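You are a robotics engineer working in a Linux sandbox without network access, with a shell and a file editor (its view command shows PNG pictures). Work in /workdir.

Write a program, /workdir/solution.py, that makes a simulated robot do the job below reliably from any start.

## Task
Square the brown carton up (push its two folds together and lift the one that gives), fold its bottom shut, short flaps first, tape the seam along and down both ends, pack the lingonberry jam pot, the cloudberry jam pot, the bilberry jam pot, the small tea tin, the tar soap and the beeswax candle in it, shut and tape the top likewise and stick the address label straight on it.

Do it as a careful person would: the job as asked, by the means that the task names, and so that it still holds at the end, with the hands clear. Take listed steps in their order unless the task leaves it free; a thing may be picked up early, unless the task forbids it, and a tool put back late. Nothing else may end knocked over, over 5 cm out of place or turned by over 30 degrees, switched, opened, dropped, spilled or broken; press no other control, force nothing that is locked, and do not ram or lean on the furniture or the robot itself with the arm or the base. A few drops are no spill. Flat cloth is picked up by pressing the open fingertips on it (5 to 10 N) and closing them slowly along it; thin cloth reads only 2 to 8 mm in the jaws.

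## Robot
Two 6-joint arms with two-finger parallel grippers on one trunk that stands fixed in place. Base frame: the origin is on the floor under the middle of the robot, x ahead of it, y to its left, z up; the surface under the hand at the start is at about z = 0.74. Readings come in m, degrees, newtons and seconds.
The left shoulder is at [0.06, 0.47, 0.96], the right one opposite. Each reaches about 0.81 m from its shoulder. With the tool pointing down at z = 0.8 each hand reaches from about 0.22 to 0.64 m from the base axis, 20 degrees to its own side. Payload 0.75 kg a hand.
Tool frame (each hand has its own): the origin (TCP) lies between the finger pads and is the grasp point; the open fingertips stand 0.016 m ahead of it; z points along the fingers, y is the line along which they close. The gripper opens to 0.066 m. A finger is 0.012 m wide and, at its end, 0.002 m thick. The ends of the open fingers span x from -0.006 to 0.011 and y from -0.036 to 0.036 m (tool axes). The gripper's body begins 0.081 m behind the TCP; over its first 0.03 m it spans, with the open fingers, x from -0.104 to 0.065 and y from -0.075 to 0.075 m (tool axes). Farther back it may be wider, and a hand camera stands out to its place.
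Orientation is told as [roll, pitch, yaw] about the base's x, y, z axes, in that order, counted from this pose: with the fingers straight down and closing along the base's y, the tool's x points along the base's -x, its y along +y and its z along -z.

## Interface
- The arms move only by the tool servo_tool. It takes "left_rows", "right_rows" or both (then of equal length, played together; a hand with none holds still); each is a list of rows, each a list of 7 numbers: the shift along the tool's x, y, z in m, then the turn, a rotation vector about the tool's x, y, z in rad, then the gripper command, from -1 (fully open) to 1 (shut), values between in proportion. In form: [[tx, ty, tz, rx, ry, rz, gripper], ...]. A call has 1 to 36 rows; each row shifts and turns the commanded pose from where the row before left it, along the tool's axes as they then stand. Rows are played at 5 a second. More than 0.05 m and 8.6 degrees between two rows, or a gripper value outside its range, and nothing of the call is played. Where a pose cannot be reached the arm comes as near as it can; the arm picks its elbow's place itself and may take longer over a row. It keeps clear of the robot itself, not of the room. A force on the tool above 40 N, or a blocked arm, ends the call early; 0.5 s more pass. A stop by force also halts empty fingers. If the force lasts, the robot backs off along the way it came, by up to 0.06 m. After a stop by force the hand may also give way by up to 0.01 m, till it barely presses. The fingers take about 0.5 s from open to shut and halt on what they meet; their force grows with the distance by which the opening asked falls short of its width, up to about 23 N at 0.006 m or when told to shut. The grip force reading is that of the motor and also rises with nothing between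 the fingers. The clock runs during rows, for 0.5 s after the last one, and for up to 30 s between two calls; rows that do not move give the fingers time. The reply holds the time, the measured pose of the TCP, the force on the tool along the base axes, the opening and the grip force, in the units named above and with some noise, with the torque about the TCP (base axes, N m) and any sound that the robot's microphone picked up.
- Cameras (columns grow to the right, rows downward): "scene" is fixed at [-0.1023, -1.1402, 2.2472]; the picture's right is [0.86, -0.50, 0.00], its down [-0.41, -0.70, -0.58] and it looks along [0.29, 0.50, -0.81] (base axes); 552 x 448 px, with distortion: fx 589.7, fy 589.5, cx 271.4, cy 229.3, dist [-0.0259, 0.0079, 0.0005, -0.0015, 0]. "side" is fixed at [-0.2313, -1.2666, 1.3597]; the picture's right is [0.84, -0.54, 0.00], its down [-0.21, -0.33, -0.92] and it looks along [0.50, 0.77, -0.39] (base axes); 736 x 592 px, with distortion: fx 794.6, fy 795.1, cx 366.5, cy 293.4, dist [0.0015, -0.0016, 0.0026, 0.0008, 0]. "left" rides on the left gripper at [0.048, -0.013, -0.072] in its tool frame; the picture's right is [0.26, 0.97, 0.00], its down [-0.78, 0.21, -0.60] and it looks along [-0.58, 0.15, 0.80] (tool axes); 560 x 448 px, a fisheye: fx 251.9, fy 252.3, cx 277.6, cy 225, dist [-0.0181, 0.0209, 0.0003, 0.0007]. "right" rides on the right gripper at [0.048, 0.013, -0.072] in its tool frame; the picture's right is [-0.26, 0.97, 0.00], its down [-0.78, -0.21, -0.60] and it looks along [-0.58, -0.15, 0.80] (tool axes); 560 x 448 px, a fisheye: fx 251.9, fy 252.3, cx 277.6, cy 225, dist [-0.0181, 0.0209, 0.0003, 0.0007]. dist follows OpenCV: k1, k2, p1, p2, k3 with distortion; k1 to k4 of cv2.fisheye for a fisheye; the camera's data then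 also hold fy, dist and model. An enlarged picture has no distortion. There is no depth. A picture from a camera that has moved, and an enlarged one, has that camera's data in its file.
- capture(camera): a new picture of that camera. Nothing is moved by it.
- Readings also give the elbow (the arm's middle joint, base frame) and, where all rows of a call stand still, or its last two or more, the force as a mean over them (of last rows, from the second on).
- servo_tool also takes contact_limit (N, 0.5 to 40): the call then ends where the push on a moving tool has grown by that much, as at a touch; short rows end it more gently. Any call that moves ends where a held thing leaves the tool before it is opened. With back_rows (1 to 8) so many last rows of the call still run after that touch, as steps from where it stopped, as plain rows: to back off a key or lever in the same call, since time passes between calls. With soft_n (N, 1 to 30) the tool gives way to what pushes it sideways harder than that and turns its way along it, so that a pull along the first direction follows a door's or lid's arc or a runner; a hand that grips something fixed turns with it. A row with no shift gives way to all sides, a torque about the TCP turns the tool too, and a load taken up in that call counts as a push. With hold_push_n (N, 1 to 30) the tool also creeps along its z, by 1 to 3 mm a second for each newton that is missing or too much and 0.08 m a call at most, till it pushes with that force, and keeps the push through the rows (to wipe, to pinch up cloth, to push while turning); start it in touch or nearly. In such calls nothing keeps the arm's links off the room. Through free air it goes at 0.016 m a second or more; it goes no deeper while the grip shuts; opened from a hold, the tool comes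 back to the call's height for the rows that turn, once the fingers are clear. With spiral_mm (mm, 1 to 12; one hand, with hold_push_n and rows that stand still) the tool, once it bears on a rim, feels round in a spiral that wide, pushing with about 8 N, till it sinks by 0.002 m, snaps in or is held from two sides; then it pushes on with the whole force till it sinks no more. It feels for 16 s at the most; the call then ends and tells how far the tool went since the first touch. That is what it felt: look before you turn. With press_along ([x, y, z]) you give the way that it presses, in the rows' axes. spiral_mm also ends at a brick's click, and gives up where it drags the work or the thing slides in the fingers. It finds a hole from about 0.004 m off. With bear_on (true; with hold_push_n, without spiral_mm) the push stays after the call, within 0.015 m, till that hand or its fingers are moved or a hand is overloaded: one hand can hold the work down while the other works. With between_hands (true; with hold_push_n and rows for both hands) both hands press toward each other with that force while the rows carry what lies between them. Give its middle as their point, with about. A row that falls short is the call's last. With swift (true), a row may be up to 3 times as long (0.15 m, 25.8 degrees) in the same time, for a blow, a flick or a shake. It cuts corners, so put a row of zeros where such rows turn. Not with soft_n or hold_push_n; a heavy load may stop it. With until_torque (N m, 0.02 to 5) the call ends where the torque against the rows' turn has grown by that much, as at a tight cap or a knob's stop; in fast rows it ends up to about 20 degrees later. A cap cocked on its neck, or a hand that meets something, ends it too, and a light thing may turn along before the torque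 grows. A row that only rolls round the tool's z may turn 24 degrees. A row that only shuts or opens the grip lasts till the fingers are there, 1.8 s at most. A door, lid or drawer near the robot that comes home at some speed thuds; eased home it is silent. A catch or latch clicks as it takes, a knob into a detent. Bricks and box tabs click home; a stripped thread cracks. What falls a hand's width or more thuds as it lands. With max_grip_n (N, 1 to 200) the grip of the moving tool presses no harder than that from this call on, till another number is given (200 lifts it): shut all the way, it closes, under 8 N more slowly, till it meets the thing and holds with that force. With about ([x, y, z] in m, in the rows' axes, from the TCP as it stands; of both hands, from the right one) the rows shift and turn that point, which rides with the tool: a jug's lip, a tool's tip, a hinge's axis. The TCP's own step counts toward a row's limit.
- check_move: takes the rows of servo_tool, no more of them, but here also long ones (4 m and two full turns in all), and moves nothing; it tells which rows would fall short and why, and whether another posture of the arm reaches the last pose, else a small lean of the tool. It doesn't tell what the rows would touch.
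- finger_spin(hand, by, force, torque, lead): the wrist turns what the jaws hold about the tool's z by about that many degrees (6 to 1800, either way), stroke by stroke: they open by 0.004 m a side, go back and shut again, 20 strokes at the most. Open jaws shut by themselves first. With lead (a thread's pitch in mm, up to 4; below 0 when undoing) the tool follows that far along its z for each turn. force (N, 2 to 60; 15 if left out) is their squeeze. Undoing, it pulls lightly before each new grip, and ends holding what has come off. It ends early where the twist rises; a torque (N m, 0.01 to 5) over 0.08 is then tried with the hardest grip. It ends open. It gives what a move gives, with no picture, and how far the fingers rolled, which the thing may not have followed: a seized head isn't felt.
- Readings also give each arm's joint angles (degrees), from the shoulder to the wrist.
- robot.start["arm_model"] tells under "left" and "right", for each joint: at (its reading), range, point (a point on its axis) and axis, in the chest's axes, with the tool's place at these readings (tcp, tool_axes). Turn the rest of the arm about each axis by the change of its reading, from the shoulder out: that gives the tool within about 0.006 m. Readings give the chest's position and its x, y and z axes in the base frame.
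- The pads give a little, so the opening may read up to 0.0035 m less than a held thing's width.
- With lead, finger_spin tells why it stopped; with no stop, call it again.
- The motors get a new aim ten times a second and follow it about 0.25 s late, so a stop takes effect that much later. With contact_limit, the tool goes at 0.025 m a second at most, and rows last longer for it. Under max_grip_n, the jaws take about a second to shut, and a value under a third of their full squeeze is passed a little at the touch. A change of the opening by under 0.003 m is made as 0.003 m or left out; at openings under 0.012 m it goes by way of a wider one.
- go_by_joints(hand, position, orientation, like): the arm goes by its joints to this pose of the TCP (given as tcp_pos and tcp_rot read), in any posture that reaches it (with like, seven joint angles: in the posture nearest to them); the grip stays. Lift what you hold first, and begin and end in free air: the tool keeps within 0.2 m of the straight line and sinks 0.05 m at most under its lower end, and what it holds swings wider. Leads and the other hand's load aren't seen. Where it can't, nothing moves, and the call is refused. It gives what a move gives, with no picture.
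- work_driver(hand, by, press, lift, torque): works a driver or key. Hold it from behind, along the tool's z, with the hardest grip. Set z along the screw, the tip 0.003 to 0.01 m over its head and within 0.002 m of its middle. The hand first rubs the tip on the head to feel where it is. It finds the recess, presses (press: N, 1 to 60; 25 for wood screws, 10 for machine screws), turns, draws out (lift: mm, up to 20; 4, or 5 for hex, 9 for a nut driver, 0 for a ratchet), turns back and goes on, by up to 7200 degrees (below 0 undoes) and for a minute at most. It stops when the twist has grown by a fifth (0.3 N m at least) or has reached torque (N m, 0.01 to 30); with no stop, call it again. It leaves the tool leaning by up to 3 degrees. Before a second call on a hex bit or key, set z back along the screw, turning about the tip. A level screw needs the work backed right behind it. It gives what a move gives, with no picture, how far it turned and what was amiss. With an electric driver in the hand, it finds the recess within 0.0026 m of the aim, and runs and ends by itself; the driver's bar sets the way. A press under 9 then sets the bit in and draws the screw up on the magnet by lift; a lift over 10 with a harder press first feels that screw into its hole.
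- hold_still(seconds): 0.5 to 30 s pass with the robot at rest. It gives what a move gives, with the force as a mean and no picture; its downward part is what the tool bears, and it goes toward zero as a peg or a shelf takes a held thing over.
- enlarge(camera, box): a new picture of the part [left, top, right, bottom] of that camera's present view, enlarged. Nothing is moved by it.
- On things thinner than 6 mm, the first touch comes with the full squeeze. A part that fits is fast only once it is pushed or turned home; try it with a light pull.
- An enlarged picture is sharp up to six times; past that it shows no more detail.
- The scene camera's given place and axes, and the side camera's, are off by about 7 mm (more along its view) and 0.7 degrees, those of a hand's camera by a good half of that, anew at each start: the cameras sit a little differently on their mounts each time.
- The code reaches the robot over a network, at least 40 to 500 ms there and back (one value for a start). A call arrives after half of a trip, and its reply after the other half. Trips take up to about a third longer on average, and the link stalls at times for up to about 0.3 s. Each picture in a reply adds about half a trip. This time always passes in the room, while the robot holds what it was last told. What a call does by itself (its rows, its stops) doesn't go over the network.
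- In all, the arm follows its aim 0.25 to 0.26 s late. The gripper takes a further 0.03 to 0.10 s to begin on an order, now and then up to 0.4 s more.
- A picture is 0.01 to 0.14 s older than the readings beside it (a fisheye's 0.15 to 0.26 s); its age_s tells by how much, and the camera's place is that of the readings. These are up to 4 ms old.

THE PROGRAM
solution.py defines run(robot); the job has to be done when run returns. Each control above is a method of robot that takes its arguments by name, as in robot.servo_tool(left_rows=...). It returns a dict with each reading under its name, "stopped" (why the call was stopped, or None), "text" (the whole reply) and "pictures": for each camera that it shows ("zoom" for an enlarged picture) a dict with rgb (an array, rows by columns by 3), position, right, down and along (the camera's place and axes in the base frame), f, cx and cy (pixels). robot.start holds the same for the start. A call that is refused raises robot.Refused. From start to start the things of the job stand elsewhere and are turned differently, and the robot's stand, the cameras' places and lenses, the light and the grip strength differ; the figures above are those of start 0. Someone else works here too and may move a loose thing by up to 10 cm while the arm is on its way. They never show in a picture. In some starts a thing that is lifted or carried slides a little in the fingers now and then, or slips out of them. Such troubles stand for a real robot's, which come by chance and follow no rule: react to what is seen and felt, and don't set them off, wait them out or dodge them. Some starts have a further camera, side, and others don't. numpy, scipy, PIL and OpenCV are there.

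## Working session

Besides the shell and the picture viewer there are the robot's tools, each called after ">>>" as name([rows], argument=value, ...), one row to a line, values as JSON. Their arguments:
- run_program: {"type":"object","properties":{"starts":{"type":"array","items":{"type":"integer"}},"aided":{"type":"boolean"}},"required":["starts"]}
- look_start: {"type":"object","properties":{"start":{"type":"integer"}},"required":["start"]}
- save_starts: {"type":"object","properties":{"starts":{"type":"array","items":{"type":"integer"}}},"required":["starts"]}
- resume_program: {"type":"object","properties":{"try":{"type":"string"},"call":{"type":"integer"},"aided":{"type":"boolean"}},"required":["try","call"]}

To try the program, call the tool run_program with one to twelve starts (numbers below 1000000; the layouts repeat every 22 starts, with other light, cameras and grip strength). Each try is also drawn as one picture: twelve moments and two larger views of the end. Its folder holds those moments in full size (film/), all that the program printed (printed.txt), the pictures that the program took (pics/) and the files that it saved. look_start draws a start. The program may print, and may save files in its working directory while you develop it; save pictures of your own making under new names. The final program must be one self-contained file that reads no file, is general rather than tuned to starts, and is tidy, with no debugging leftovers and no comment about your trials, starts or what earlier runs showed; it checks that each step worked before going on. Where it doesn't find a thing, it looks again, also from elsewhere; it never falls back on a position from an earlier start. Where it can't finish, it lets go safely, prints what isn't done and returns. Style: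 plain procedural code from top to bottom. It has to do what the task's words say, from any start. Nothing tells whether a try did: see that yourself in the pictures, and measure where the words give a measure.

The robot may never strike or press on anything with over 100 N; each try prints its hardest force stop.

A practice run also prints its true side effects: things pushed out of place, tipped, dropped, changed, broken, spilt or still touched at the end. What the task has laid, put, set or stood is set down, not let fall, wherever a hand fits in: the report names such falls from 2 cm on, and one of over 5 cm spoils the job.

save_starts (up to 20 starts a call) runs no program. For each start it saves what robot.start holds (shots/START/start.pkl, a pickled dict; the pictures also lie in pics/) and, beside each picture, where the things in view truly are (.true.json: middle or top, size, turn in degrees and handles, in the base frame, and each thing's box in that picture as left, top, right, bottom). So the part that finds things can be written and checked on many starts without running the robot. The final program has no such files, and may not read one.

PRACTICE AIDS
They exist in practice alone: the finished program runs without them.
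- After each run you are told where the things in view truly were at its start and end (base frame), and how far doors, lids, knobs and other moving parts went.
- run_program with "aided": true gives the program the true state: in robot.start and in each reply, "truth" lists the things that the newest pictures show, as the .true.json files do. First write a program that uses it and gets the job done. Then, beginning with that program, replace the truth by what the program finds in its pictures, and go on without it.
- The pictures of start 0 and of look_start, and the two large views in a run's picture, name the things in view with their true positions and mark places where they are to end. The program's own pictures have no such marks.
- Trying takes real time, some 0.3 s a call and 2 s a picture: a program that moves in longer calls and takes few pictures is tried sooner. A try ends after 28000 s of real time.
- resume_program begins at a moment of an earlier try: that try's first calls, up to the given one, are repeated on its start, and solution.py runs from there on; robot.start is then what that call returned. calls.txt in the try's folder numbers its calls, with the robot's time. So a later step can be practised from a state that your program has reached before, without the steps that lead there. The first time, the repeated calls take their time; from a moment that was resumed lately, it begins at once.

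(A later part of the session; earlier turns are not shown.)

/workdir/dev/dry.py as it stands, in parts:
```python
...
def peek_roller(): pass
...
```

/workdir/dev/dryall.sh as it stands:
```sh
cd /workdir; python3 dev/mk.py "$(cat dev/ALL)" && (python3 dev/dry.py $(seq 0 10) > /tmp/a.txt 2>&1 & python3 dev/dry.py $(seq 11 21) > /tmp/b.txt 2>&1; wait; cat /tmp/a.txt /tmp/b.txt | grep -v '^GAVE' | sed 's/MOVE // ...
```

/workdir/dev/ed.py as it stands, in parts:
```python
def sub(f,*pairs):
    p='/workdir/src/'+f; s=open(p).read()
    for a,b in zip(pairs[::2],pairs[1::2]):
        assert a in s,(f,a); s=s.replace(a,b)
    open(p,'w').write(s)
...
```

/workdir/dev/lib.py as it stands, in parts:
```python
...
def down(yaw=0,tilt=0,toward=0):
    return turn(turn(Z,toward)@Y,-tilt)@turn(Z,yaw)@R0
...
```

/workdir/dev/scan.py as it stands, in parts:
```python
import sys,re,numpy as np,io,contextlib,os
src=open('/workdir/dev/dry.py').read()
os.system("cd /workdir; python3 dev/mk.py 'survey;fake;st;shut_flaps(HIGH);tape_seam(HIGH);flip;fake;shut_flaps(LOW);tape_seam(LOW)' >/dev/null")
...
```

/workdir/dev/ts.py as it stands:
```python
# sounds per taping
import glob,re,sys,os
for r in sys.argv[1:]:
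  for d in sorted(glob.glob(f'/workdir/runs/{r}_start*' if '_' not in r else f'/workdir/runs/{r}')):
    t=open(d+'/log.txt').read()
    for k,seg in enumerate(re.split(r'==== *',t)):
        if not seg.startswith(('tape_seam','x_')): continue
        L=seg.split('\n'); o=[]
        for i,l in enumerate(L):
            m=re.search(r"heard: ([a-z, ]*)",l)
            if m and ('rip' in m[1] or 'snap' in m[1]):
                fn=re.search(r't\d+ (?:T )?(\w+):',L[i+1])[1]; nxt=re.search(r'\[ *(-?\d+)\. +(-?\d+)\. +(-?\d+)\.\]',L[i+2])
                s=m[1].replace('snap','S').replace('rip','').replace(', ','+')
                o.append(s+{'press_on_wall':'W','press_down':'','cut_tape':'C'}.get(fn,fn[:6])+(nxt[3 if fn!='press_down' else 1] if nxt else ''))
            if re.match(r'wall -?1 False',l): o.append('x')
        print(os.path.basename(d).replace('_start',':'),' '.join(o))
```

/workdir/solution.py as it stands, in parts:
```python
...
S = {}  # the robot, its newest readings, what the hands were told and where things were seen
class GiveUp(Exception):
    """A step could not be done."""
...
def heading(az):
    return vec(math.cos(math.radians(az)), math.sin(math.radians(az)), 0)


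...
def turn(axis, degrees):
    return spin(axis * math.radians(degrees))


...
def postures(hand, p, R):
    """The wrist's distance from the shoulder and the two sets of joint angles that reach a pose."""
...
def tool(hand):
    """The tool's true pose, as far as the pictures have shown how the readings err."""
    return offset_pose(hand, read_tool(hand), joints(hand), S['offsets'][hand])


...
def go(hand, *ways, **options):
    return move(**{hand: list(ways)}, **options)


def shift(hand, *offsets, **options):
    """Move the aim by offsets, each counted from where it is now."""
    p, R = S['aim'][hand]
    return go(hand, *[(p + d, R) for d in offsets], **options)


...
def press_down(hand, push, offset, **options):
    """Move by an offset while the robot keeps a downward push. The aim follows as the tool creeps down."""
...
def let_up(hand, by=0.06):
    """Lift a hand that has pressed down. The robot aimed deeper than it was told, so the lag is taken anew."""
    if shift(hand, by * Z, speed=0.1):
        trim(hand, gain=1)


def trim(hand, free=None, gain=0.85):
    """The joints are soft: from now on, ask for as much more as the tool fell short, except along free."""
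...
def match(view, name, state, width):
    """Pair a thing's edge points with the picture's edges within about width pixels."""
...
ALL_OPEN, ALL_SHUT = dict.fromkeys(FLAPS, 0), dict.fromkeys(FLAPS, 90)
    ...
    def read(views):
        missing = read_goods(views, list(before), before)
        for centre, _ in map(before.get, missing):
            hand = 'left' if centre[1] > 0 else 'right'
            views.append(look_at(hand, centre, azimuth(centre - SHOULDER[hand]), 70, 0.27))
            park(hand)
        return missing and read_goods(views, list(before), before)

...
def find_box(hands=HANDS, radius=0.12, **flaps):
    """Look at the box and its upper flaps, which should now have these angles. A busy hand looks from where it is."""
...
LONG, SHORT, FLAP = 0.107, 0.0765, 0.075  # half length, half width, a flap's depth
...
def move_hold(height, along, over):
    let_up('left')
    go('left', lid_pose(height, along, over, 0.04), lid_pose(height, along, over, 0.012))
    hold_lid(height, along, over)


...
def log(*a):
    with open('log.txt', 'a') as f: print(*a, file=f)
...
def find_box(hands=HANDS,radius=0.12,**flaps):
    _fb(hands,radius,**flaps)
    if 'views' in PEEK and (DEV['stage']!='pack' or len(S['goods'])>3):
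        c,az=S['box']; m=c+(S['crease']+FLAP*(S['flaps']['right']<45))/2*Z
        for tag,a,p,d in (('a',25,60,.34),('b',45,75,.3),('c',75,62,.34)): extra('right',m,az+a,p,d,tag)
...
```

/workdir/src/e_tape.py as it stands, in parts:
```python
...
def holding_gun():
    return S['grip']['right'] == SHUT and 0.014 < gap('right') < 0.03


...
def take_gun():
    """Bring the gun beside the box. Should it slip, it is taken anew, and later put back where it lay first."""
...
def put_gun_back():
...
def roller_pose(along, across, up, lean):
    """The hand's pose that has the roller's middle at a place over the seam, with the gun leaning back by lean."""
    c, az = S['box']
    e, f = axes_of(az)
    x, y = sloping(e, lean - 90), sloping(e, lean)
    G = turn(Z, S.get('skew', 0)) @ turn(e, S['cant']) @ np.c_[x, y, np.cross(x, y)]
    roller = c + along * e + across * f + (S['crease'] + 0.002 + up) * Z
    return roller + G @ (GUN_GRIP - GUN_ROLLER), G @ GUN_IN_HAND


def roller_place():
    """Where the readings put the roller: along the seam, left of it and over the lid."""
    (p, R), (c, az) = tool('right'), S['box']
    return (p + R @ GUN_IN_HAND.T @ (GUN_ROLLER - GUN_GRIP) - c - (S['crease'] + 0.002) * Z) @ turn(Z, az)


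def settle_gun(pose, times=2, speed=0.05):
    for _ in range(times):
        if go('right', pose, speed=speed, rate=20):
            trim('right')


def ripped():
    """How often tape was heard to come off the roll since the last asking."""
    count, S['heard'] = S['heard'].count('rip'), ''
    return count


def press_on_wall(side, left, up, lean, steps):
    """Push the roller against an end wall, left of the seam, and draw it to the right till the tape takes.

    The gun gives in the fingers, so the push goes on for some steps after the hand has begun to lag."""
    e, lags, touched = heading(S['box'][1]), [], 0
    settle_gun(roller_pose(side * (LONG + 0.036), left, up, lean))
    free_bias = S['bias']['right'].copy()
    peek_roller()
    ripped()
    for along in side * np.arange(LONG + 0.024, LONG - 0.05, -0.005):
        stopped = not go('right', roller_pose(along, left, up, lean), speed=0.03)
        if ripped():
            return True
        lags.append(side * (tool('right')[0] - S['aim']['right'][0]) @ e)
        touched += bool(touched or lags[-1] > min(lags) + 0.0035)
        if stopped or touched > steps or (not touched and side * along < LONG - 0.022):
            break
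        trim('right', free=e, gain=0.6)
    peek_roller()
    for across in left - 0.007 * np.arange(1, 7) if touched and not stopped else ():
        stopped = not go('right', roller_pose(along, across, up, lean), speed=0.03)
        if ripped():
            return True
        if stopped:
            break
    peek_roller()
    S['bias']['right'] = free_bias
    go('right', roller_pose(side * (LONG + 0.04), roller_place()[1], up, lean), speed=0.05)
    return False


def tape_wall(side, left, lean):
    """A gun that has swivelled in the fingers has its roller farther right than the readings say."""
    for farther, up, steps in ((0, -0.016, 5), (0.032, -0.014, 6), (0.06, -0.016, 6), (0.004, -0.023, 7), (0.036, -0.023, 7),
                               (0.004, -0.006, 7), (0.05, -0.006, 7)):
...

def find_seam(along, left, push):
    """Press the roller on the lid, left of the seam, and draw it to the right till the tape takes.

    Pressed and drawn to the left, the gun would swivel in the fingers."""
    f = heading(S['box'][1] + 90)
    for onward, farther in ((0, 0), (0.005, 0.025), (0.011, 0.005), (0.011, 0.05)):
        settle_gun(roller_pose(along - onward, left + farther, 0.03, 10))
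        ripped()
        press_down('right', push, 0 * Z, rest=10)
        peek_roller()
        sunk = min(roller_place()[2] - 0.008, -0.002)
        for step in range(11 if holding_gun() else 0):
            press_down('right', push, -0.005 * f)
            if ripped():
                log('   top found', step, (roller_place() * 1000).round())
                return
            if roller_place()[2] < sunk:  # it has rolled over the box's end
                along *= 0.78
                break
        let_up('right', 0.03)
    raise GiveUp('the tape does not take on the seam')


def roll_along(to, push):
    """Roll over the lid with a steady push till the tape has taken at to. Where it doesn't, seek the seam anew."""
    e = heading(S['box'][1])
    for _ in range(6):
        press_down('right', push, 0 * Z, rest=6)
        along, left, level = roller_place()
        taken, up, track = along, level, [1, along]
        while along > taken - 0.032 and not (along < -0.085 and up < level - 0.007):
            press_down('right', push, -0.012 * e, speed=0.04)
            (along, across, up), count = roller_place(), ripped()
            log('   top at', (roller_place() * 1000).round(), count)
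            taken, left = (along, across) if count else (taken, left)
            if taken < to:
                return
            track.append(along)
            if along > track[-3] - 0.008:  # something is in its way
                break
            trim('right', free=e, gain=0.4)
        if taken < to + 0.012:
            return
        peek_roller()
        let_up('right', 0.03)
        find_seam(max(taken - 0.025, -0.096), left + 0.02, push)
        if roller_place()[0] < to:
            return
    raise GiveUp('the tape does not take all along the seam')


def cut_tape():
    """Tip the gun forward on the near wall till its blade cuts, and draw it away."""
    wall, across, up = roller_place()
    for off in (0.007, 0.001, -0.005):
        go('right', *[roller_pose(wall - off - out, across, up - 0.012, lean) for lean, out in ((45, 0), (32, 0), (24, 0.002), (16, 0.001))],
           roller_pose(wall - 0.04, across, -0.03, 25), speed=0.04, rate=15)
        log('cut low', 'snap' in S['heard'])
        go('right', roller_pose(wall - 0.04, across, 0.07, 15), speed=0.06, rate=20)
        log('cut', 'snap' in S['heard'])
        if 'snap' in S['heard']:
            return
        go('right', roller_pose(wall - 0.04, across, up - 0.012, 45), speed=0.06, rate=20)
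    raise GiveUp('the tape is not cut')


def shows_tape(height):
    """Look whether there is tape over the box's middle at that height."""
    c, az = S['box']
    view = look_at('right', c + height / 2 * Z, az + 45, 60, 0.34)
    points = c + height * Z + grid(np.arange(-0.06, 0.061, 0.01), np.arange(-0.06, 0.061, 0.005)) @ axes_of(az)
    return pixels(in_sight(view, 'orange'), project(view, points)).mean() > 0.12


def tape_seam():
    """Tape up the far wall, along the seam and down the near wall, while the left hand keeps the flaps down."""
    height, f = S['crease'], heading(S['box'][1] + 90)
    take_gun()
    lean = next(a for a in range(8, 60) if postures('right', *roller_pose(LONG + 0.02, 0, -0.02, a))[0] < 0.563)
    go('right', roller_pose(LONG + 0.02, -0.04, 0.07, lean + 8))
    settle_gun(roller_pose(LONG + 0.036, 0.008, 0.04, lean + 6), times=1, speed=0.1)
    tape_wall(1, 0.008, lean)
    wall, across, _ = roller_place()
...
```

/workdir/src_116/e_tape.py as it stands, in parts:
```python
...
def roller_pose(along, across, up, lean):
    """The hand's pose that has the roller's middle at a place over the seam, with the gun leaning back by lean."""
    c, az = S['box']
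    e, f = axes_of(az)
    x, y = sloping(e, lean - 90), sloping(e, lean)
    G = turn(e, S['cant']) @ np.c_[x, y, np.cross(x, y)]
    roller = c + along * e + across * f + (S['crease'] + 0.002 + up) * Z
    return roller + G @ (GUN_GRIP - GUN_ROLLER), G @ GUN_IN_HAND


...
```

```bash
cd /workdir; cat > /tmp/e.py <<'EOF'
exec(open('/workdir/dev/ed.py').read())
sub('e_tape.py',"G = turn(Z, S.get('skew', 0)) @ turn(e, S['cant']) @ np.c_","G = turn(e, S['cant']) @ np.c_")
s=open('/workdir/src/e_tape.py').read()
a=s.index('def ripped():'); b=s.index('def find_seam(')
s=s[:a]+'''def ripped():
    """Whether tape was heard to come off the roll since the last asking. It comes in lengths of about 2 cm."""
    before, S['rips'] = S['rips'], S['heard'].count('rip')
    return S['rips'] > before


def wall_pose(side, out, across, up, lean):
    """The roller at an end wall. Pushed on the far one, the gun tips in the fingers, and the hand turns against that."""
    return roller_pose(side * (LONG + out), across, up, lean + (side > 0) * min(out, 0) / 0.004)


def press_on_wall(side, left, up, lean, steps):
    """Push the roller against an end wall, left of the seam, and draw it to the right till the tape takes.

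    The gun gives in the fingers, so the push goes on till the hand lags enough. Gives the place to go on from."""
    e, lags, touched = heading(S['box'][1]), [], 0
    settle_gun(wall_pose(side, 0.036, left, up, lean))
    free_bias = S['bias']['right'].copy()
    peek_roller()
    ripped()
    for out in np.arange(0.024, -0.06, -0.005):
        stopped = not go('right', wall_pose(side, out, left, up, lean), speed=0.03)
        if ripped():
            return out, left - 0.002, up
        lags.append(side * (tool('right')[0] - S['aim']['right'][0]) @ e)
        touched += bool(touched or lags[-1] > min(lags) + 0.0035)
        if stopped or (touched > steps and lags[-1] > min(lags) + 0.014) or (not touched and out < -0.022):
            break
        trim('right', free=e, gain=0.6)
    peek_roller()
    for across in left - 0.007 * np.arange(1, 7) if touched and not stopped else ():
        stopped = not go('right', wall_pose(side, out, across, up, lean), speed=0.03)
        if ripped():
            return out, across - 0.008, up
        if stopped:
            break
        S['bias']['right'][2] += 0.8 * (up - roller_place()[2])
    peek_roller()
    S['bias']['right'] = free_bias
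    go('right', wall_pose(side, 0.04, roller_place()[1], up, lean), speed=0.05)
    return None


def touch_wall(side, left, up, lean, tries):
    """Make the tape take on an end wall. A gun that has swivelled in the fingers has its roller farther right than it reads."""
    for farther, onward, steps in ((0, 0, 5), (0.032, 0, 6), (0.06, 0, 6), (0.004, 0.008, 7), (0.036, 0.008, 7),
                                   (0.004, 0.02, 7), (0.05, 0.02, 7))[:tries]:
        place = holding_gun() and press_on_wall(side, left + farther, up + side * onward, lean, steps)
        peek_roller()
        log('wall', side, bool(place), lean, farther)
        if place:
            return place
    return None


def tape_wall(side, left, up, lean):
    """Lay a tail of the tape: up the far wall or down the near one. Tells whether it took all the way."""
    place = touch_wall(side, left, up, lean, 7)
    if not place:
        raise GiveUp('the tape does not take on an end wall')
    (out, across, up), lengths = place, 0
    last = -0.004 if side > 0 else up - 0.037
    for height in np.arange(up + side * 0.006, last, side * 0.006):
        if not go('right', wall_pose(side, out - 0.003 - 0.2 * max(height - up, 0), across, height, lean), speed=0.03):
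            break
        if ripped():
            lengths += 1
            peek_roller()
            if lengths > 1 or abs(last - height) < 0.022:
                return True
        trim('right', free=heading(S['box'][1]), gain=0.6)
    peek_roller()
    return bool(side < 0 and lengths or touch_wall(side, across + 0.012, last - side * 0.011, lean, 2))


'''+s[b:]
a=s.index('def roll_along('); b=s.index('def cut_tape(')
s=s[:a]+'''def roll_along(to, push):
    """Roll over the lid with a steady push till the tape has taken at to, or the roller drops off the near end.

    Where the tape doesn't take, the seam is sought anew. Gives the roller's height on the lid as it reads."""
    e = heading(S['box'][1])
    for _ in range(6):
        press_down('right', push, 0 * Z, rest=6)
        along, left, level = roller_place()
        taken, track = along, [1, along]
        while along > (taken - 0.032 if taken > -0.074 else -0.135):
            press_down('right', push, -0.012 * e, speed=0.04)
            along, across, up = roller_place()
            taken, left = (along, across) if ripped() else (taken, left)
            log('   top at', (roller_place() * 1000).round())
            track.append(along)
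            if taken < to or along > track[-3] - 0.008 or (along < -0.085 and up < level - 0.007):
                break
            trim('right', free=e, gain=0.4)
        if taken < max(to + 0.012, -0.074):
            return level
        peek_roller()
        let_up('right', 0.03)
        find_seam(max(taken - 0.025, -0.096), left + 0.02, push)
    raise GiveUp('the tape does not take all along the seam')


'''+s[b:]
a=s.index('def tape_seam(')
s=s[:a]+'''def lay_strip():
    """Tape up the far wall, along the seam and down the near wall. Tells whether the strip went on whole."""
    height = S['crease']
    S.update(heard='', rips=0, cant=0)
    lean = next(a for a in range(8, 60) if postures('right', *wall_pose(1, 0.02, 0, -0.02, a))[0] < 0.563)
    go('right', wall_pose(1, 0.02, -0.04, 0.07, lean + 8))
    settle_gun(wall_pose(1, 0.036, 0.008, 0.04, lean + 6), times=1, speed=0.1)
    far = tape_wall(1, 0.008, -0.053, lean)
    wall, across, _ = roller_place()
    log('wall at', wall - LONG, across)
    go('right', roller_pose(wall + 0.012, across, 0.004, 15), roller_pose(wall + 0.006, across, 0.034, 12), speed=0.04, rate=15)
    find_seam(0.082, across + 0.008, 4)
    peek_roller()
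    roll_along(0.028, 4)
    move_hold(height, -0.04, -0.052)
    level = roll_along(-0.103, 3)
    peek_roller()
    across = roller_place()[1]
    let_up('right', 0.055)
    move_hold(height, -0.015, 0.005)
    go('right', roller_pose(-0.125, across, 0.04, 10), speed=0.05)
    S['cant'] = -8  # keeps the wrist from straightening during the cut
    settle_gun(wall_pose(-1, 0.036, across + 0.012, 0.03, 61), times=1)
    near = tape_wall(-1, across + 0.012, 1.3 * np.clip(level, 0.002, 0.02) - 0.036, 61)
    cut_tape()
    log('strip', far, near, S['heard'].count('snap'))
    return far and near and S['heard'].count('snap') == 1


def tape_seam():
    """Tape the flaps while the left hand keeps them down. A strip with a gap gets another over it."""
    height = S['crease']
    take_gun()
    if not lay_strip():
        go('right', roller_pose(-0.05, -0.2, 0.07, 10))
        move_hold(height, -0.065, 0.02)
        lay_strip()
    let_up('left', 0.08)
    shift('left', 0.05 * Z + 0.1 * heading(S['box'][1] + 90))
    go('right', roller_pose(-0.05, -0.2, 0.07, 10))
    put_gun_back()
    find_box(**ALL_SHUT)
    if max(S['flaps']['left'], S['flaps']['right']) < 65 or not shows_tape(height):
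        raise GiveUp('the tape does not hold the flaps down')
'''
s=s.replace("""        log('cut low', 'snap' in S['heard'])
""","").replace("""        log('cut', 'snap' in S['heard'])
        if 'snap' in S['heard']:""","""        log('cut', S['heard'][-4:])
        if S['heard'].rfind('snap') > S['heard'].rfind('rip'):""")
open('/workdir/src/e_tape.py','w').write(s)
d=open('/workdir/dev/dry.py').read()
open('/workdir/dev/dry.py','w').write(d)
t=open('/workdir/dev/ts.py').read().replace("{'press_on_wall':'W',","{'tape_wall':'w','press_on_wall':'W',").replace("            if re.match(r'wall -?1 False',l): o.append('x')","            if re.match(r'wall -?1 False',l): o.append('x')\n            if l.startswith('strip') and l.strip()!='strip True True 1': o.append('<<'+l+'>>')\n            if l.startswith('cut') and 'snap' not in l: o.append('c')")
open('/workdir/dev/ts.py','w').write(t)
EOF
python3 /tmp/e.py; bash dev/dryall.sh 2>&1 | tail -8 | cut -c1-200; PEEK=roller python3 dev/mk.py "$(cat dev/ALL)"; python3 -m py_compile solution.py
```

```text
14 cpu 6 M7 P1 | label plan ('left', (38, 0, 90)) |  627 t1316
15 cpu 6 M7 P2 | label plan None | label plan ('right', (38, 0, 90)) |  661 t1374
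16 cpu 6 M8 P2 | label plan ('left', (30, 35, 90)) |  664 t1379 10:49:20 | E r pick_up -2 | E r carry -2
17 cpu 6 M7 P2 | label plan ('left', (38, 35, 90)) |  654 t1359
18 cpu 6 M8 P1 | label plan ('left', (30, 0, 90)) |  641 t1345
19 cpu 8 M7 P2 | label plan ('left', (30, 35, 90)) |  656 t1371 10:49:39 | NEAR fix r place_carton
20 cpu 6 M8 P2 | label plan None | label plan ('right', (38, 0, 90)) |  676 t1388 10:49:46 | NEAR small r place_carton 0 | NEAR fix r lift_tube
21 cpu 5 M8 P1 | label plan None | label plan ('right', (38, 0, 90)) |  646 t1373
```

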